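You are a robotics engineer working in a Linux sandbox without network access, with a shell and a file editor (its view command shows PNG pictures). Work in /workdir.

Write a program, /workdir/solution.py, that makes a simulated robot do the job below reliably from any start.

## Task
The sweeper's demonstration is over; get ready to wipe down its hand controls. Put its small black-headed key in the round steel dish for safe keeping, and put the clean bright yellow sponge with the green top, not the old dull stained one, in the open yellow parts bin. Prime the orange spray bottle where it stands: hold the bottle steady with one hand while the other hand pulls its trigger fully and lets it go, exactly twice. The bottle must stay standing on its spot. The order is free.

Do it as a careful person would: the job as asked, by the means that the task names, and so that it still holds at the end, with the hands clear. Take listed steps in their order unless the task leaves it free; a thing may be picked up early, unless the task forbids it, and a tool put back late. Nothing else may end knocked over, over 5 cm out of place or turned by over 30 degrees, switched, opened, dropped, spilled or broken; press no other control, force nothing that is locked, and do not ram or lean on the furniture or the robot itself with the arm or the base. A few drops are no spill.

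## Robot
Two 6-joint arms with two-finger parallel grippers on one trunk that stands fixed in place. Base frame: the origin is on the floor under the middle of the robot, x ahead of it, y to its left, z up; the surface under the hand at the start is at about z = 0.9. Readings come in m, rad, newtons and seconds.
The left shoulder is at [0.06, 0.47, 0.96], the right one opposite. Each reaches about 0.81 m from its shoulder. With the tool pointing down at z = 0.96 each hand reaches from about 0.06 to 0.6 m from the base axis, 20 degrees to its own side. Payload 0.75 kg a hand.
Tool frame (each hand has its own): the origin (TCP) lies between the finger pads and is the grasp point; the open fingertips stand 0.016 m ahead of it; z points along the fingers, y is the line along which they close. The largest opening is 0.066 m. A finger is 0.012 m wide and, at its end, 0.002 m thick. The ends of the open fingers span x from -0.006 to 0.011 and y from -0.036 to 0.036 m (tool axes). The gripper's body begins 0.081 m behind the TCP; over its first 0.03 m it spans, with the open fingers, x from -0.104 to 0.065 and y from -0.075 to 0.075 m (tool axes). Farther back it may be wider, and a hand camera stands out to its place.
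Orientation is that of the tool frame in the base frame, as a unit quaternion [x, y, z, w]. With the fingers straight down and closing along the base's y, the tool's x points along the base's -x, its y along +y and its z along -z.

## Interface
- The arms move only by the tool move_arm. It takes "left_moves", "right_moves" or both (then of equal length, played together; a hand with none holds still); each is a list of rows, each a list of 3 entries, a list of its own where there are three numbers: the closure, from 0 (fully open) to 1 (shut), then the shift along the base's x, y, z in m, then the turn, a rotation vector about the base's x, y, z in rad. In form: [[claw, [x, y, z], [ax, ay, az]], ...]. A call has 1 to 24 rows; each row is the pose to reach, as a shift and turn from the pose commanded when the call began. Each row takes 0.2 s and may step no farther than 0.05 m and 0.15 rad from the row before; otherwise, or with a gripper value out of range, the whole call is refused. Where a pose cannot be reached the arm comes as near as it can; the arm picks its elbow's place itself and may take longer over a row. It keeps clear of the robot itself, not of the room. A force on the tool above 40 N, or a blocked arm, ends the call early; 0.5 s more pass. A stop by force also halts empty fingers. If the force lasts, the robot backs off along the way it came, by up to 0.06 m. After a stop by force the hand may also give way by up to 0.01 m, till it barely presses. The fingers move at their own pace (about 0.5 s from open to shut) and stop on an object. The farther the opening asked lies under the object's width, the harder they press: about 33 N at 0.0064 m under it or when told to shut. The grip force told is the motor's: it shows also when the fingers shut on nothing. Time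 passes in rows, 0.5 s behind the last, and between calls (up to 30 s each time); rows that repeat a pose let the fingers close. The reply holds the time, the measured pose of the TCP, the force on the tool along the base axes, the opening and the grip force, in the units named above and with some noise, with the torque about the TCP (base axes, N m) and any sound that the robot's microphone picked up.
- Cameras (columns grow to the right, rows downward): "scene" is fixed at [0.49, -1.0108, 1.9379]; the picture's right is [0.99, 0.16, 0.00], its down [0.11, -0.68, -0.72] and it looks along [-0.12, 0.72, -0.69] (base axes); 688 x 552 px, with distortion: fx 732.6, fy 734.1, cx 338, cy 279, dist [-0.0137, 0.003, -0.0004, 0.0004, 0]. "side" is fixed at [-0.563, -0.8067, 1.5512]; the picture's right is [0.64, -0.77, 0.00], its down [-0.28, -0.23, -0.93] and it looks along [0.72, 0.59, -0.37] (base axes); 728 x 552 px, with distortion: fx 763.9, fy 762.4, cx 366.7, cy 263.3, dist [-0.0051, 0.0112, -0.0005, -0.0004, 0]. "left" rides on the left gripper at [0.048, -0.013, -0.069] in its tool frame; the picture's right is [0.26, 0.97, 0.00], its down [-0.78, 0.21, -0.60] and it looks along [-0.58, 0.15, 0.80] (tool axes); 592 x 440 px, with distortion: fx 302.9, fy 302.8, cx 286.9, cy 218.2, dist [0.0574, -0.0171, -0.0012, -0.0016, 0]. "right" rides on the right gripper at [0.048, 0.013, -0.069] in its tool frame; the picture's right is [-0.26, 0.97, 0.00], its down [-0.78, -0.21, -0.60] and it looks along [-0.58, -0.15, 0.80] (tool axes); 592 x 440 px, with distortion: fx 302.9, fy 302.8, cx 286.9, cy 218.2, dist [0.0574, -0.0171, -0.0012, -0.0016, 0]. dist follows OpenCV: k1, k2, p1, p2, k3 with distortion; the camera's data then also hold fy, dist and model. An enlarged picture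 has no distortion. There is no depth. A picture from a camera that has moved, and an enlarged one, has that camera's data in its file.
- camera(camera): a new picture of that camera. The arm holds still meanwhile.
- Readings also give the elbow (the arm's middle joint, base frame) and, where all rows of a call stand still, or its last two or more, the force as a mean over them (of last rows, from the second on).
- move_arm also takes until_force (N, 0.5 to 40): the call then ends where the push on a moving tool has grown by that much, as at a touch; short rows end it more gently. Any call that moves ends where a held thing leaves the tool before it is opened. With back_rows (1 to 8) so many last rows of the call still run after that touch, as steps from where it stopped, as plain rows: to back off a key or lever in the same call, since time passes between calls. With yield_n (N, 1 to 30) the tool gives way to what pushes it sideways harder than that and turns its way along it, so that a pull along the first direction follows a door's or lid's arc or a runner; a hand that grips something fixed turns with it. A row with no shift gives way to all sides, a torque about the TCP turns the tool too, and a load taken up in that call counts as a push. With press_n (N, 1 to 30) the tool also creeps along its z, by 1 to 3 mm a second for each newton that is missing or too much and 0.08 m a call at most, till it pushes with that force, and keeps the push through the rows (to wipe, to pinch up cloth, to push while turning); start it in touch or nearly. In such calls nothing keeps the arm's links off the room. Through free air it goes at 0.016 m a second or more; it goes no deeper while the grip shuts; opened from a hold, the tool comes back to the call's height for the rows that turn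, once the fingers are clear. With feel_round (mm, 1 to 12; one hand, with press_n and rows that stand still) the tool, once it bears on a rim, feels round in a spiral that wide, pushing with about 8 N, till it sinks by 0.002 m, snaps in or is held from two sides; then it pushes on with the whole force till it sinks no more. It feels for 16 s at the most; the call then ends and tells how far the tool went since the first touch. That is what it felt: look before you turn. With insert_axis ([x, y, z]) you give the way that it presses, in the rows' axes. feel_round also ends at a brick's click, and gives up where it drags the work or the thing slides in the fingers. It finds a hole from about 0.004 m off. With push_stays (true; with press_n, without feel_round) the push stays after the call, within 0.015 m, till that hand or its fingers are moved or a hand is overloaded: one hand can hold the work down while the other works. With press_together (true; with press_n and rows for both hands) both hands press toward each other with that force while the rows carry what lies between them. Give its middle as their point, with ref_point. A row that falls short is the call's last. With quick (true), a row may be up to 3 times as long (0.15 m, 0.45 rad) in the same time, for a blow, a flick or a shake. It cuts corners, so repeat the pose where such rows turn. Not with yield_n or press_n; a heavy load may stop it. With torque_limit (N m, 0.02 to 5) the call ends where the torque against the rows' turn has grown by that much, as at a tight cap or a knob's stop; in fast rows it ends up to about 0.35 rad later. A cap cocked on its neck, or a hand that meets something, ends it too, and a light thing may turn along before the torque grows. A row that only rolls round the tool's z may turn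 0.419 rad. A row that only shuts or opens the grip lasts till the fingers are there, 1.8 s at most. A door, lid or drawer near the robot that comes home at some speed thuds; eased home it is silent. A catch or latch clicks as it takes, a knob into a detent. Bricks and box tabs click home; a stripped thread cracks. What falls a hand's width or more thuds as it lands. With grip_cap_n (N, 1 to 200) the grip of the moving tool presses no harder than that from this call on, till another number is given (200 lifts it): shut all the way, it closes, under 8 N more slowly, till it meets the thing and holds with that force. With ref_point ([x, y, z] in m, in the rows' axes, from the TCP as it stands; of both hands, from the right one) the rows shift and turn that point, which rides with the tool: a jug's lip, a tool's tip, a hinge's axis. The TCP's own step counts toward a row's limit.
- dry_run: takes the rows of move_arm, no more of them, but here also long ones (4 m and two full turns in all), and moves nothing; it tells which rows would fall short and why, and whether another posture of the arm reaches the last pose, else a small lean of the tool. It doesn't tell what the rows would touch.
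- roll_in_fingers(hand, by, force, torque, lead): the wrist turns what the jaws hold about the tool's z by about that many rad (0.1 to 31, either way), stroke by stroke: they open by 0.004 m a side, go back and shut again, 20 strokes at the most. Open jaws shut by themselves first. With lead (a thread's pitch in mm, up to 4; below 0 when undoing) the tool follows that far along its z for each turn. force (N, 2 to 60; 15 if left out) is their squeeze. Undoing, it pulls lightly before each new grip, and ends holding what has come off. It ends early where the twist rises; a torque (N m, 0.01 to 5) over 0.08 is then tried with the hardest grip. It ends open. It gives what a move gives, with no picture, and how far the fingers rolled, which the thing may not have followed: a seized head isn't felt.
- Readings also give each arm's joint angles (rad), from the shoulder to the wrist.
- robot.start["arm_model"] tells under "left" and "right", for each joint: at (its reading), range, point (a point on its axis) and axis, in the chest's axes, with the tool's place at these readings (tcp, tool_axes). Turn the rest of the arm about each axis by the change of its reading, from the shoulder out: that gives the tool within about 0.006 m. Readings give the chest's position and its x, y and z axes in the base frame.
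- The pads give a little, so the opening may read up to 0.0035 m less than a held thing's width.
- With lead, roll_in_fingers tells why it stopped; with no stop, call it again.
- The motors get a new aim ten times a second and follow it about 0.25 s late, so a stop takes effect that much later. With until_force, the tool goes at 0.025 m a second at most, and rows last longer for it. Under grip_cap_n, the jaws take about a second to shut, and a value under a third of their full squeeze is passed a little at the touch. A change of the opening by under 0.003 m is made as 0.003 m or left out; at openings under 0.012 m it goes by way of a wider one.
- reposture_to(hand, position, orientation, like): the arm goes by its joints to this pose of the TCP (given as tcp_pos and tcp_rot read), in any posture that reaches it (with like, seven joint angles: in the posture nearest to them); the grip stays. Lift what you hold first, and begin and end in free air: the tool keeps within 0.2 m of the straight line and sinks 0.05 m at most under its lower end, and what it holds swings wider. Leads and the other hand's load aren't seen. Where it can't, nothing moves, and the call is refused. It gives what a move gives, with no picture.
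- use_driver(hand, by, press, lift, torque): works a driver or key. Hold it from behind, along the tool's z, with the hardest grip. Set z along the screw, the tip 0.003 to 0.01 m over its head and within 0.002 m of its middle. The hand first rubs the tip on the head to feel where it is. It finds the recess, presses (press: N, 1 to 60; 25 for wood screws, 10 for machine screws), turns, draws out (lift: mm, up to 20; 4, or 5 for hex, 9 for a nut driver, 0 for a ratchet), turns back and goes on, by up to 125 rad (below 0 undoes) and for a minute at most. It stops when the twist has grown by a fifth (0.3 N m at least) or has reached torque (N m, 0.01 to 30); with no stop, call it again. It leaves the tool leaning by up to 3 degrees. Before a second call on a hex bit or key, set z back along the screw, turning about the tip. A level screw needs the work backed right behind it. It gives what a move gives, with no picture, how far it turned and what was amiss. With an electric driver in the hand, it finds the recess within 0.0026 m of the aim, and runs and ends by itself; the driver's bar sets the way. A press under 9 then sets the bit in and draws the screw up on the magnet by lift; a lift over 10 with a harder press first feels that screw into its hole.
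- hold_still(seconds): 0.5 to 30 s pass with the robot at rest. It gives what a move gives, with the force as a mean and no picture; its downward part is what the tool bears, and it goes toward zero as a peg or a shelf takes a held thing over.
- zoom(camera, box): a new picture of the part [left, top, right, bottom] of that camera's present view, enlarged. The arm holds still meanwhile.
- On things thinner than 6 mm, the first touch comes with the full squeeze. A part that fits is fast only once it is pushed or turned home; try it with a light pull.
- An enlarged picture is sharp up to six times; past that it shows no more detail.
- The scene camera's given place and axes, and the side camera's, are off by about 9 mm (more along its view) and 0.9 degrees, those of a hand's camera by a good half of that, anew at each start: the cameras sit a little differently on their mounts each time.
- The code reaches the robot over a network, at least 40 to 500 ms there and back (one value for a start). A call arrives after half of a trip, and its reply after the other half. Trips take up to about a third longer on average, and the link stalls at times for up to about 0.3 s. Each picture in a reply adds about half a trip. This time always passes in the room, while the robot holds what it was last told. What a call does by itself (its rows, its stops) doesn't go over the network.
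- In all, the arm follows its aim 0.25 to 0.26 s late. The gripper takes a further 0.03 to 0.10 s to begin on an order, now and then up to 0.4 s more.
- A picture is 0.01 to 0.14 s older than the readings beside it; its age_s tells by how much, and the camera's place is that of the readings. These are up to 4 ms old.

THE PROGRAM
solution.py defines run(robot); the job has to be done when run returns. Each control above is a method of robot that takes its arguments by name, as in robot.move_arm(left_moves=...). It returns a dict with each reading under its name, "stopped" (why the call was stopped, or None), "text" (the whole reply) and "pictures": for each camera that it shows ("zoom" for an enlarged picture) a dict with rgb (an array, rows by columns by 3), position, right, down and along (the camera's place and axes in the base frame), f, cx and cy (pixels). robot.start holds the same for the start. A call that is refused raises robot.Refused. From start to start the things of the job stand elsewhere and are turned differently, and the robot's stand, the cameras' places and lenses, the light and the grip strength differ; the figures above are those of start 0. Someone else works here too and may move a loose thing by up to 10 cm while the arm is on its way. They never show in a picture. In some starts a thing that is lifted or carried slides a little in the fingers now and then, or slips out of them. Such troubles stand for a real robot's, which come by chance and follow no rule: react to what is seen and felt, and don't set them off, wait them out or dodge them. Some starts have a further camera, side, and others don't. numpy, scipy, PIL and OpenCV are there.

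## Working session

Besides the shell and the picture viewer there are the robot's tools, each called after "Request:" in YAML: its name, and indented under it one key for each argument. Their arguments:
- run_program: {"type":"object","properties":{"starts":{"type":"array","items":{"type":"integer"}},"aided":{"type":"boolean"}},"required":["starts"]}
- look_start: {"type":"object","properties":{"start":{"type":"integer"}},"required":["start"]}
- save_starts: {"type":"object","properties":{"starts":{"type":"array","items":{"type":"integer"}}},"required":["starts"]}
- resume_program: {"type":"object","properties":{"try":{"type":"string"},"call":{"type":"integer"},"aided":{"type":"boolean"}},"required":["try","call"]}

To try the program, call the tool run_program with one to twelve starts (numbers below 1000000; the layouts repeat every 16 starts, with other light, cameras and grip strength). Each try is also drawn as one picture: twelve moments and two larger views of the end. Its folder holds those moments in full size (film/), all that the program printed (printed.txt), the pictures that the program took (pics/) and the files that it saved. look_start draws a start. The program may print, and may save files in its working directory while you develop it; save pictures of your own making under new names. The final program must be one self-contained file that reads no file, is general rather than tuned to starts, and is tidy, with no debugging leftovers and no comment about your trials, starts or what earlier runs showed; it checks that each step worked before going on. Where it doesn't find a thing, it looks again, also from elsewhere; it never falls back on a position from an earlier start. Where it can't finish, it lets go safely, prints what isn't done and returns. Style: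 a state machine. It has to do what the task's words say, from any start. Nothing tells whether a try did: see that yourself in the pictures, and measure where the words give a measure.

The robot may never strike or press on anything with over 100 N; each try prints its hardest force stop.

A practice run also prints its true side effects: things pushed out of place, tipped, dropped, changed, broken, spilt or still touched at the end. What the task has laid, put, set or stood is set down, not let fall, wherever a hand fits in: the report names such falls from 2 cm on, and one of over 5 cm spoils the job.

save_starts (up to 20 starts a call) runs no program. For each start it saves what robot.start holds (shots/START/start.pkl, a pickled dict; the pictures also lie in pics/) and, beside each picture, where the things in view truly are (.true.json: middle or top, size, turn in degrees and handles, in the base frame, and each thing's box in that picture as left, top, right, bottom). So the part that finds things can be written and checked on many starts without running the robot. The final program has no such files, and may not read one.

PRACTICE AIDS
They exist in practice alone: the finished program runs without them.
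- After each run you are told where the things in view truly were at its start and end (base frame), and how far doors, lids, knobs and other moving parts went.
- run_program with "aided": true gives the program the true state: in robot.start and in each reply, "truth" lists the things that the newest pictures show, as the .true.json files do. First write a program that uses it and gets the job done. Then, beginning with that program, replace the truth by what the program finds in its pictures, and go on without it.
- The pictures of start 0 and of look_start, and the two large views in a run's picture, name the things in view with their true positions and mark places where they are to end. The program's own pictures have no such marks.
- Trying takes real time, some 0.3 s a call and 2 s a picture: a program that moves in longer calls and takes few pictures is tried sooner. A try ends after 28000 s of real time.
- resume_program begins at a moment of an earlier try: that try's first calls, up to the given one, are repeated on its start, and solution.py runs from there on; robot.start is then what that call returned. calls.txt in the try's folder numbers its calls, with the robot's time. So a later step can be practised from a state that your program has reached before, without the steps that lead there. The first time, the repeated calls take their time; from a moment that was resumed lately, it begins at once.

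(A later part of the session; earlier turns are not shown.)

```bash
        self.priming.plan()
        return State.HOLD_BOTTLE

    def hold_bottle(self):
        self.priming.take_hold()
        return State.REACH_TRIGGER

    def reach_trigger(self):
        self.priming.reach_trigger()
        return State.PULL

    def pull(self):
        self.priming.pull()
        return State.RELEASE

    def release(self):
        self.priming.release()
        return State.PULL if self.priming.pulls < Priming.PULLS else State.LET_GO

    def let_go(self):
        self.priming.done = self.priming.pulls == Priming.PULLS
        self.priming.let_go()
        self.rest(*self.rig.hands.values())
        return State.CHOOSE

    def recover(self):
        if self.chore is self.priming:
            return State.LET_GO
        errand, hand = self.chore, self.chore.hand
        if hand.load and errand.holding():
            if errand.setbacks < self.PATIENCE:
                return State.CARRY
            errand.put_back()
        if hand.load:
            errand.hints, hand.load = [hand.pose[:2, 3]], []
        hand.grip(FULL_OPENING)
        if hand.pose[2, 3] < TABLE_Z + 0.08:
            hand.rise(0.05)
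        return State.CHOOSE

    def finish(self):
        for chore in self.chores:
            print(f'{"Done" if chore.done else "NOT DONE"}: {chore.goal}.')
        return State.DONE


def run(robot):
    Job(robot).run()
EOF
sed -i 's/^HEAD_FIELD = .*/HEAD_FIELD, TRIGGER_FIELD = Field([*NOZZLE, *SPRAY_HEAD], 1.5 * MM), Field(TRIGGER, 2 * MM)/' src/40_things.py
cat > build.sh <<'EOF'
#!/bin/bash
cd /workdir; cat src/[0-9]*.py > solution.py; cp solution.py dev/sol.py
if [ "$1" = dev ]; then cat dev/harness.py >> solution.py; fi
EOF
cat > dev/harness.py <<'EOF'


# ================= development harness
import pickle, time, traceback
_trace = open('trace.txt', 'w', buffering=1)
def _t(*a): print(*a, file=_trace)
class _Rec:
    def __init__(s, robot):
        s.r, s.start, s.Refused, s.log, s.n, s.clock, s.fmax, s.last = robot, robot.start, robot.Refused, [], 0, 0, 0, robot.start
    def __getattr__(s, n):
        def f(**k):
            r = getattr(s.r, n)(**k); s.n += 1; s.clock = r.get('clock', s.clock); s.last = r
            s.log.append((n, k, {a: b for a, b in r.items() if a != 'pictures'}))
            if n == 'move_arm':
                side = 'left' if 'left_moves' in k else 'right'; F = np.linalg.norm(r[side + '_force']); s.fmax = max(s.fmax, F)
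                extra = [l for l in r['text'].split('\n') if any(w in l for w in ('sound', 'short', 'heard', 'near', 'clear'))]
                _t('  #%d %s %d rows tcp %s w %.1f g %.0f F %.0f q %s %s %s' % (s.n, side[0], len(k[side + '_moves']), np.round(r[side + '_tcp_pos'], 3), r[side + '_gripper_width'] * 1000, r[side + '_grip_force'], F, np.round(np.delete(r[side + '_joint angles'], 2) * JOINT_SIGNS[side], 2), r['stopped'] or '', ' | '.join(extra)))
            else:
                _t('  #%d %s %s' % (s.n, n, k.get('camera', '')))
            return r
        return f
_step, _learn, _study, _refit, _settle, _ranked, _mount = Job.step, Rig.learn, Rig.study, Rig.refit, Hand.settle, Hand.ranked, fit_mount
def step(self, state):
    r = self.rig.robot; _t('== %s %s at call %d, %.0f s' % (state.name, type(self.chore).__name__, r.n, r.clock)); n = self.chore and self.chore.setbacks
    nxt = _step(self, state)
    if nxt is State.RECOVER: _t('!! setback')
    return nxt
def learn(self, view, name, g):
    d = g.spot - np.append(self.atlas[name], [0, 0, 0]) if name in self.shapes else g.spot * 0
    _t('     %s%s %.2f %.2f [%.1f %.1f %.1f|%.1f %.1f %.1f] at %s' % (name, '' if name in self.shapes else ' NEW', g.score, g.seen, *(d[[0, 1, 3]] * 1000), *(wrap(d[[4, 5, 2]]) / DEG), np.round(g.spot[:3] * [1, 1, 1 / DEG], 3)))
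    _draw(view, g, (0, 255, 255)); _learn(self, view, name, g)
def _draw(view, g, col):
    if not hasattr(view, 'dbg'):
        view.dbg = np.clip(view.rgb, 0, 255).astype(np.uint8); view.dbg[view.blocked > 0, 2] |= 64
    for p in view.project(outline(view, *g.shape.at(g.spot), 3)[0]): cv2.circle(view.dbg, tuple(int(x) for x in np.clip(np.rint(p), -999, 9999)), 1, col, -1)
def refit(self, view, name):
    g, s = _refit(self, view, name)
    if s >= 0.15 and not accepted(g, 0.3):
        _t('     (%s? %s in sight %.2f)' % (name, g and '%.2f %.2f' % (g.score, g.seen), s))
        if g: _draw(view, g, (255, 0, 255))
    return g, s
def study(self, view, wanted=()):
    n = self.robot.n; seen = _study(self, view, wanted)
    cv2.imwrite('fit_%03d_%s.jpg' % (n, view.camera), getattr(view, 'dbg', view.rgb)[..., ::-1]); return seen
def settle(self, pose, *a, **k):
    _settle(self, pose, *a, **k); _t('     settle miss (tool)', (self.pose[:3, :3].T @ gap(self.pose, pose)[:3] * 1000).round(1))
def ranked(self, stages, costs, margin, count=1, **c):
    t = time.time(); f = _ranked(self, stages, costs, margin, count, **c)
    if f:
        q = self.joints_for(np.array(stages)[:, f[0][1]])
        _t('     plan %s cost %.2f own %.2f clear %s q %s %.1fs' % (self.side, f[0][0], costs[f[0][1]], (self.clearance(q, **c) * 1000).round(), q[0].round(2), time.time() - t))
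    else: _t('     plan none')
    return f
def fit_mount(v, o):
    m, s = _mount(v, o); _t('     mount support %.2f' % s); return m, s
Job.step, Rig.learn, Rig.study, Rig.refit, Hand.settle, Hand.ranked = step, learn, study, refit, settle, ranked
def run(robot):
    r = _Rec(robot); job = Job(r)
    try: job.run()
    finally:
        print('max force %.0f' % r.fmax); pickle.dump(r.log, open('log.pkl', 'wb'))
EOF
./build.sh dev; cd dev; cat > tplan.py <<'EOF'
"""plans everything on true maps with a kinematic stand-in"""
import sys,time,traceback
from fakebot import *
import sol
def dry(n,T2=None):
    rig,T=rig_for(n); out=[]
    if T2:
        for k,sp in T2.items(): rig.atlas.put(k,sp,(.002,.002,.01))
    rig.watch=lambda *a: None; rig.picture=lambda *a: None
    def grip(self,o,force=200): self.opening=o; self.width=max(o,self.obj); self.squeeze=20 if o<self.obj else 0
    Hand.grip=grip
    R=Hand.ranked
    def ranked(self,stages,costs,margin,count=1,**c):
        f=R(self,stages,costs,margin,count,**c)
        if f and count==1 and len(stages)>1:
            q=self.joints_for(np.array(stages)[:,f[0][1]]); out.append('%.1f/%.1f c%.0f e%.2f'%(f[0][0],costs[f[0][1]],self.clearance(q,**c).min()*1000,q[:,2].min()))
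        return f
    Hand.ranked=ranked; t=time.time()
    for E,side,w in ((KeyErrand,'left',.025),(SpongeErrand,'right',.04)):
        e=E(rig); h=e.hand=rig.hands[side]; h.obj=w
        try:
            for nm in (e.container,e.thing):
                sh=rig.shapes[nm]; rig.face(h,np.append(rig.atlas[nm][:2],TABLE_Z+sh.middle),0.14+0.9*sh.extent)
            e.pick(); e.carry_over(); h.obj=0; h.check=1; e.check_hold=lambda:None; e.set_down()
        except Setback as s: out.append(str(s))
        h.load=[]; h.reading=REST.copy(); out.append('|')
    p=Priming(rig)
    try:
        p.plan(); az=lambda P:np.arctan2(P[1,2],P[0,2])/DEG; dip=lambda P:-np.arcsin(P[2,2])/DEG
        ap=ARM_FIELDS[0].nearest(p.hold,carry(p.straddle,np.vstack([HAND_SKIN,finger_skin(.066)])))
        out.append('pull %s az %.0f dip %.0f cam %s; hold az %.0f dip %.0f z %.0f cam %s apart %.0f'%(p.puller.side[0],az(p.straddle),dip(p.straddle),'du'[int(p.straddle[2,0]>0)],az(p.hold),dip(p.hold),p.hold[2,3]*1000,'du'[int(p.hold[2,0]>0)],ap*1000))
        p.holder.obj=.037; p.puller.obj=.05; p.take_hold(); p.reach_trigger(); out.append('e%.2f %.2f w%.2f %.2f'%(p.puller.joints[2],p.holder.joints[2],p.puller.joints[4],p.holder.joints[4])); p.pull(); p.release(); p.let_go()
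        for h in rig.hands.values(): h.follow(h.route(REST))
    except Setback as s: out.append(str(s))
    Hand.ranked=R
    print(n,*out,'%.1fs'%(time.time()-t))
if __name__=='__main__':
    for n in map(int,sys.argv[1:]): dry(n)
EOF
python tplan.py $(seq 0 15)
```

```text
0 0.0/0.0 c42 e1.39 0.1/0.0 c25 e1.87 | 0.1/0.0 c50 e1.24 0.6/0.4 c13 e1.89 | pull r az -102 dip 12 cam d; hold az 170 dip -0 z 150 cam d apart 27 e0.92 1.15 w0.68 0.76 1.1s
1 0.2/0.1 c33 e1.91 0.5/0.3 c18 e1.74 | 1.3/0.8 c20 e0.79 0.9/0.7 c13 e1.74 | pull l az 108 dip 12 cam d; hold az -150 dip -0 z 150 cam d apart 28 e1.83 0.99 w1.05 1.06 3.2s
2 0.2/0.1 c27 e1.63 0.3/0.0 c17 e1.94 | 0.1/0.0 c36 e1.26 0.6/0.4 c13 e1.85 | pull l az -108 dip 18 cam d; hold az -10 dip -0 z 162 cam u apart 27 e1.38 1.03 w0.92 1.02 1.5s
3 0.1/0.0 c28 e1.10 0.4/0.1 c17 e1.43 | 0.8/0.5 c23 e0.83 1.5/1.3 c13 e1.42 | pull l az -108 dip 6 cam d; hold az 0 dip 10 z 151 cam u apart 27 e0.96 1.20 w0.99 0.49 1.2s
4 0.1/0.0 c45 e1.07 0.1/0.0 c21 e1.41 | 2.0/1.6 c20 e0.86 0.9/0.7 c13 e1.49 | pull r az 90 dip 6 cam u; hold az -20 dip -0 z 150 cam d apart 29 e0.83 0.94 w1.27 0.77 1.6s
5 0.1/0.0 c24 e1.29 0.4/0.1 c17 e1.23 | 0.1/0.1 c25 e1.23 0.4/0.3 c13 e1.13 | pull r az 120 dip 18 cam d; hold az 0 dip 10 z 151 cam u apart 33 e0.88 1.55 w0.49 0.52 1.1s
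6 3.6/2.6 c13 e1.27 0.6/0.4 c19 e1.02 | 0.1/0.0 c50 e1.24 0.6/0.4 c13 e1.33 | pull l az 102 dip 12 cam d; hold az -170 dip -0 z 150 cam d apart 26 the right hand has no clear route 2.6s
7 0.1/0.0 c25 e1.56 0.1/0.0 c25 e1.33 | 0.5/0.3 c35 e0.92 0.5/0.4 c13 e1.34 | pull l az 102 dip 12 cam d; hold az -170 dip -0 z 150 cam d apart 26 e1.50 0.91 w0.63 0.63 2.4s
8 0.1/0.0 c27 e0.97 0.1/0.0 c21 e1.21 | 0.1/0.0 c23 e1.20 0.5/0.4 c13 e1.17 | pull r az 114 dip 12 cam d; hold az 20 dip -0 z 162 cam u apart 22 e0.85 0.94 w0.90 1.07 1.5s
9 0.1/0.0 c30 e1.74 0.1/0.0 c24 e1.92 | 1.0/0.7 c40 e0.84 0.6/0.4 c13 e1.76 | pull r az 108 dip 12 cam d; hold az 0 dip 10 z 151 cam u apart 30 e1.60 1.97 w0.58 0.79 1.5s
10 0.2/0.0 c22 e1.76 0.4/0.1 c17 e1.34 | 0.8/0.4 c18 e0.93 0.9/0.7 c13 e1.38 | pull l az -102 dip 6 cam d; hold az 40 dip -0 z 162 cam d apart 29 e1.30 0.79 w1.51 0.36 1.0s
11 0.2/0.1 c25 e1.37 0.5/0.3 c18 e1.27 | the right hand finds no room to work | pull l az -114 dip 6 cam d; hold az -50 dip -0 z 150 cam d apart 20 e1.62 0.60 w1.15 0.51 1.2s
12 0.1/0.0 c46 e1.34 0.1/0.0 c24 e0.96 | 1.5/0.8 c16 e0.86 2.3/2.2 c13 e1.47 | pull l az 96 dip 12 cam d; hold az 180 dip 10 z 151 cam d apart 12 e0.79 0.86 w0.60 0.59 1.7s
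13 0.1/0.0 c50 e1.39 0.1/0.0 c24 e1.35 | 0.3/0.1 c32 e0.89 0.9/0.8 c13 e1.87 | pull l az -120 dip 12 cam d; hold az -20 dip -0 z 162 cam u apart 23 e0.81 0.99 w0.61 0.99 1.3s
14 0.1/0.0 c26 e1.27 0.1/0.1 c21 e1.04 | 0.4/0.2 c36 e0.84 1.5/1.4 c13 e1.33 | pull l az 114 dip -0 cam u; hold az -80 dip -0 z 174 cam d apart 20 e0.83 1.01 w1.36 0.52 2.2s
15 2.9/1.2 c9 e1.66 0.6/0.3 c16 e1.16 | 0.6/0.4 c23 e0.88 0.9/0.7 c13 e1.70 | pull r az 102 dip 6 cam d; hold az 0 dip 10 z 151 cam u apart 25 e0.83 1.68 w0.72 0.50 2.4s
```

```bash
cd /workdir && ls && ls src dev runs && wc -l src/*
```

```text
build.sh
dev
mont.py
pics
runs
shots
solution.py
src
start0
summ.py
dev:
__pycache__
armfit.py
core.py
errs.py
fakebot.py
fitbottle.py
fitfinger.py
harness.py
kin.py
rect.py
replay.py
shapes.py
sol.py
sysid.py
sysid2.py
tplan.py
tvis.py

runs:
002_start8
003_start13
003_start2
003_start8
003_start9
004_start8
005_start8
006_start19
006_start37
006_start8
007_start19
007_start37
007_start8
008_start8
009_start8

src:
10_geometry.py
20_robot.py
30_vision.py
40_things.py
50_atlas.py
60_hand.py
70_rig.py
80_errands.py
85_priming.py
90_job.py
  191 src/10_geometry.py
   97 src/20_robot.py
  385 src/30_vision.py
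   53 src/40_things.py
   53 src/50_atlas.py
  207 src/60_hand.py
  216 src/70_rig.py
  208 src/80_errands.py
  125 src/85_priming.py
  146 src/90_job.py
 1681 total
```

```bash
cd /workdir && cat src/0* src/10* src/20* 2>/dev/null
```

```text
"""Put the key in the steel dish and the clean sponge in the yellow bin, and prime the orange spray bottle.

Things are found by fitting their known shapes to the outlines of their colours in the pictures. The fixed
cameras give a rough map; every grasp is then steered by the hand's own camera, which is first calibrated
on the fingers that it sees. The trigger is pulled by squeezing it against the bottle's collar while the
other hand holds the neck. The job itself is the state machine in class Job.
"""
import itertools
from dataclasses import dataclass
from enum import Enum, auto

import cv2
import numpy as np
from scipy.linalg import block_diag
from scipy.ndimage import distance_transform_edt
from scipy.spatial import ConvexHull
from scipy.spatial.transform import Rotation

MM = 0.001
DEG = np.pi / 180
UP = np.array([0.0, 0.0, 1.0])
FAR = 0.05
TABLE_Z = 0.9
WORK_ZONE = ((0.2, 0.8), (-0.65, 0.65))


# ---------------------------------------------------------------- geometry

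def turn(vector):
    return Rotation.from_rotvec(vector).as_matrix()


def turn_vector(matrix):
    return Rotation.from_matrix(matrix).as_rotvec()


def about(axis, angle):
    """Rotations about the x, y or z axis (0, 1, 2) by one angle or an array of them."""
    angle = np.asarray(angle, float)
    i, j = (axis + 1) % 3, (axis + 2) % 3
    matrix = np.zeros(angle.shape + (3, 3))
    matrix[..., axis, axis] = 1
    matrix[..., i, i] = matrix[..., j, j] = np.cos(angle)
    matrix[..., j, i] = np.sin(angle)
    matrix[..., i, j] = -np.sin(angle)
    return matrix


def frame(rotation=np.eye(3), origin=(0, 0, 0)):
    rotation, origin = np.asarray(rotation), np.asarray(origin)
    pose = np.zeros(np.broadcast_shapes(rotation.shape[:-2], origin.shape[:-1]) + (4, 4))
    pose[..., :3, :3], pose[..., :3, 3], pose[..., 3, 3] = rotation, origin, 1
    return pose


def inverse(pose):
    back = np.swapaxes(pose[..., :3, :3], -1, -2)
    return frame(back, -(back @ pose[..., :3, 3:])[..., 0])


def moved(pose, change):
    """The pose after a shift, and a turn about its own origin, in the outer axes."""
    return frame(turn(change[3:]) @ pose[:3, :3], pose[:3, 3] + change[:3])


def gap(pose, other):
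    """The shift and the turn that lead from one pose to another."""
    return np.concatenate([other[:3, 3] - pose[:3, 3], turn_vector(other[:3, :3] @ pose[:3, :3].T)])


def carry(pose, points):
    """Points (n, 3) given in the frame of each pose, in the outer frame."""
    return points @ np.swapaxes(pose[..., :3, :3], -1, -2) + pose[..., None, :3, 3]


def shifted(pose, shift):
    return frame(pose[..., :3, :3], pose[..., :3, 3] + shift)


def backed(pose, distance):
    """A tool pose drawn back along its fingers."""
    return shifted(pose, -distance * pose[..., :3, 2])


def standing(spot):
    """The frame of a thing on the table at spot = (x, y, yaw); three more numbers raise it and lean it."""
    rise, *lean = spot[3:] if len(spot) > 3 else (0, 0, 0)
    return frame(turn([*lean, 0]) @ about(2, spot[2]), [spot[0], spot[1], TABLE_Z + rise])


def motion_at(point):
    """How a small shift and turn about the origin move a thing at the point: x, y, yaw, rise and leans."""
    matrix = np.eye(6)
    matrix[:3, 3:] = np.cross(np.eye(3), point).T
    return matrix[[0, 1, 5, 2, 3, 4]]


def turns_about(points, axes):
    """Small turns about axes through points, as columns of a shift and a turn about the origin."""
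    return np.vstack([np.cross(points, axes).T, np.transpose(axes)])


def wrap(angle, period=2 * np.pi):
    return (angle + period / 2) % period - period / 2


def ramp(value, zero, one):
    return np.clip((value - zero) / (one - zero), 0, 1)


def grid(*axes):
    """All combinations of the given values, as one array for each axis."""
    return [a.ravel() for a in np.meshgrid(*axes, indexing='ij')]


# ---------------------------------------------------------------- solids: lists of convex parts, given in mm

def box(xs, ys, zs):
    return MM * np.array(list(itertools.product(xs, ys, zs)), float)


def oval(half_x, half_y, z, squareness=2.0):
    angle = np.linspace(0, 2 * np.pi, 32, endpoint=False)
    unit = np.column_stack([np.cos(angle), np.sin(angle)])
    rim = np.sign(unit) * abs(unit) ** (2 / squareness) * [half_x, half_y]
    return MM * np.column_stack([rim, np.full(len(rim), z)])


def drum(radius, low, high):
    return np.vstack([oval(radius, radius, low), oval(radius, radius, high)])


def slab(profile, half_width):
    """A side profile of (x, z) corners, with a width along y."""
    return np.vstack([box([x], (-half_width, half_width), [z]) for x, z in profile])


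def plate(half_profile, low, high):
    """A top view of (x, y) corners, mirrored in y, with a height."""
    return np.vstack([box([x], (-y, y), (low, high)) for x, y in half_profile])


def rounded(half_x, half_y, radius, low, high):
    arc = np.linspace(0, np.pi / 2, 5)
    corners = [(side * (half_x - radius + radius * np.cos(a)), half_y - radius + radius * np.sin(a))
               for side in (-1, 1) for a in arc]
    return plate(corners, low, high)


def posed(pose, parts):
    return [carry(pose, part) for part in parts]


def skin(parts, spacing):
    """Points spread over the surface of a solid."""
    points = []
    for part in parts:
        for corners in part[ConvexHull(part).simplices]:
            n = int(np.linalg.norm(corners - np.roll(corners, 1, 0), axis=1).max() / spacing * 1.5) + 1
            a, b = grid(np.arange(n + 1), np.arange(n + 1))
            points.append(np.column_stack([a, b, n - a - b])[a + b <= n] / n @ corners)
    points = np.vstack([np.vstack(parts)] + points)
    return points[np.unique(np.round(points / spacing), axis=0, return_index=True)[1]]


class Field:
    """The signed distance to a solid, looked up in a grid."""

    def __init__(self, parts, cell):
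        corners = np.vstack(parts)
        self.cell, self.low = cell, corners.min(0) - FAR
        self.size = np.ceil((corners.max(0) + FAR - self.low) / cell).astype(int)
        inside = np.zeros(self.size, bool)
        for part in parts:
            first = ((part.min(0) - self.low) / cell).astype(int) - 1
            last = ((part.max(0) - self.low) / cell).astype(int) + 2
            index = np.column_stack(grid(*map(np.arange, first, last)))
            for plane in ConvexHull(part).equations:
                index = index[(self.low + index * cell) @ plane[:3] + plane[3] < cell / 2]
            inside[tuple(index.T)] = True
        self.distance = (cell * (distance_transform_edt(~inside) - distance_transform_edt(inside))).astype(np.float32)

    def nearest(self, pose, points):
        """The least distance of each row of points from the solid at the pose; FAR at the most."""
        index = ((points - pose[:3, 3]) @ pose[:3, :3] - self.low) / self.cell + 0.5
        near = ((index >= 0) & (index < self.size)).all(-1)
        distances = np.full(near.shape, FAR)
        distances[near] = self.distance[tuple(index[near].astype(int).T)]
        return np.minimum(distances.min(-1), FAR)


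# ---------------------------------------------------------------- the arms: kinematics and shape

SHOULDER = {'left': np.array([0.06, 0.47, 0.96]), 'right': np.array([0.06, -0.47, 0.96])}
JOINT_SIGNS = {'left': np.array([-1, 1, 1, -1, 1, -1]), 'right': np.ones(6)}
UPPER_ARM = np.array([0.05955, 0.0, 0.3])
FOREARM = 0.3
WRIST_TO_TCP = 0.1997
TOOL_AXES = np.array([[0.0, 0, 1], [0, 1, 0], [-1, 0, 0]])
JOINT_LOW = np.array([-2.0, -1.6, 0.55, -2.5, 0.25, -2.95])
JOINT_HIGH = np.array([2.0, 1.18, 2.9, 2.5, 2.15, 2.95])
REST = np.array([0.0, -0.45, 1.45, 0.0, 1.75, 0.0])
FULL_OPENING = 0.066
FINGERTIP = np.array([0.0025, 0.0, 0.016])


def tool_turn(azimuth, dip, roll=0.0):
    """The fingers point along the azimuth, dipped below level; with no roll they close level."""
    return about(2, azimuth) @ about(1, dip) @ about(0, roll) @ TOOL_AXES


def forward(side, joints):
    """The frames of the tool and of the forearm."""
    waist, shoulder, elbow, roll, pitch, spin = np.moveaxis(joints, -1, 0)
    elbow_at = SHOULDER[side] + about(2, waist) @ about(1, shoulder) @ UPPER_ARM
    forearm = about(2, waist) @ about(1, shoulder + elbow - np.pi / 2)
    tool = forearm @ about(0, roll) @ about(1, pitch) @ about(0, spin) @ TOOL_AXES
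    tcp = elbow_at + FOREARM * forearm[..., 0] + WRIST_TO_TCP * tool[..., 2]
    return frame(tool, tcp), frame(forearm, elbow_at)


def joint_motions(side, joints):
    """How each joint moves the tool, as columns of a shift and a turn about the origin."""
    tool, forearm = forward(side, joints)
    wrist, across, along = backed(tool, WRIST_TO_TCP)[:3, 3], forearm[:3, 1], forearm[:3, 0]
    axes = [UP, across, across, along, turn(joints[3] * along) @ across, tool[:3, 2]]
    return turns_about([SHOULDER[side], SHOULDER[side], forearm[:3, 3], wrist, wrist, wrist], axes)


def solve(side, tool):
    """The joints (elbow up, wrist bent forward) for tool poses; out of reach, the elbow comes out straight."""
    wrist = tool[..., :3, 3] - WRIST_TO_TCP * tool[..., :3, 2] - SHOULDER[side]
    reach, upper = np.linalg.norm(wrist, axis=-1), np.linalg.norm(UPPER_ARM)
    rise = np.arcsin(wrist[..., 2] / reach)
    at_shoulder = np.arccos(np.clip((upper ** 2 + reach ** 2 - FOREARM ** 2) / (2 * upper * reach), -1, 1))
    at_wrist = np.arccos(np.clip((FOREARM ** 2 + reach ** 2 - upper ** 2) / (2 * FOREARM * reach), -1, 1))
    waist = np.arctan2(wrist[..., 1], wrist[..., 0])
    shoulder = np.pi / 2 - rise - at_shoulder - np.arctan2(UPPER_ARM[0], UPPER_ARM[2])
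    forearm = about(2, waist) @ about(1, at_wrist - rise)
    m = np.swapaxes(forearm, -1, -2) @ tool[..., :3, :3] @ TOOL_AXES.T
    return np.stack([waist, shoulder, at_wrist - rise + np.pi / 2 - shoulder,
                     np.arctan2(m[..., 1, 0], -m[..., 2, 0]), np.arccos(np.clip(m[..., 0, 0], -1, 1)),
                     np.arctan2(m[..., 0, 1], m[..., 0, 2])], -1)


def spare(joints):
    """The radians left to the nearest joint limit."""
    return np.minimum(joints - JOINT_LOW, JOINT_HIGH - joints).min(-1)


def awkwardness(joints):
    """The cost of a posture. With the elbow near straight, the joints' friction passes for a great force."""
    return (4 * np.maximum(0.25 - spare(joints), 0) + 4 * np.maximum(1.05 - joints[..., 2], 0) ** 2
            + 0.04 * abs(joints - REST)[..., 3:].sum(-1))


def tip_at(turns, x, y, z):
    """Tool poses with these turns and the middle between the fingertips at these places."""
    return frame(turns, np.stack(np.broadcast_arrays(x, y, z), -1) - turns @ FINGERTIP)


FINGER_END = np.vstack([box((-2.4, 7.3), (0.3, 2), [16]), box((-15.2, 15.2), (3.7, 17.9), [-21.6])])
FINGER_MIDDLE = np.vstack([FINGER_END[4:], box((-27, 24), (6, 32), [-53])])
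FINGER_ROOT = np.vstack([FINGER_MIDDLE[4:], box((-22, 22), (1, 33), [-62]), box((-20, 20), (1, 30), [-80])])
HAND_BODY = [box((-24, 24), (-75, 75), (-106, -79)),
             box((-30, 30), (-32, 32), (-140, -106)),
             slab([(-61, -110), (-98, -92), (-108, -118), (-72, -138)], 22),
             box((-62, -30), (-14, 14), (-138, -116)),
             slab([(24, -90), (44, -80), (54, -68), (67, -81), (55, -95), (24, -98)], 24),
             drum(36, -220, -140)]
FOREARM_BODY = [box((0, 300), (-30, 30), (-25, 35))]


def fingers(opening, sections=(FINGER_END, FINGER_MIDDLE, FINGER_ROOT)):
    return [(part + [0, opening / 2, 0]) * [1, side, 1] for side in (1, -1) for part in sections]


def finger_skin(opening):
    points = FINGER_SKIN + [0, opening / 2, 0]
    return np.vstack([points, points * [1, -1, 1]])


FINGER_SKIN = skin([FINGER_END, FINGER_MIDDLE, FINGER_ROOT], 8 * MM)
HAND_SKIN = np.vstack([skin(HAND_BODY[:-1], 8 * MM), skin(HAND_BODY[-1:], 20 * MM)])
FOREARM_SKIN = skin(FOREARM_BODY, 30 * MM)
ARM_FIELDS = (Field(HAND_BODY + fingers(0.04), 4 * MM), Field(FOREARM_BODY, 8 * MM))
```

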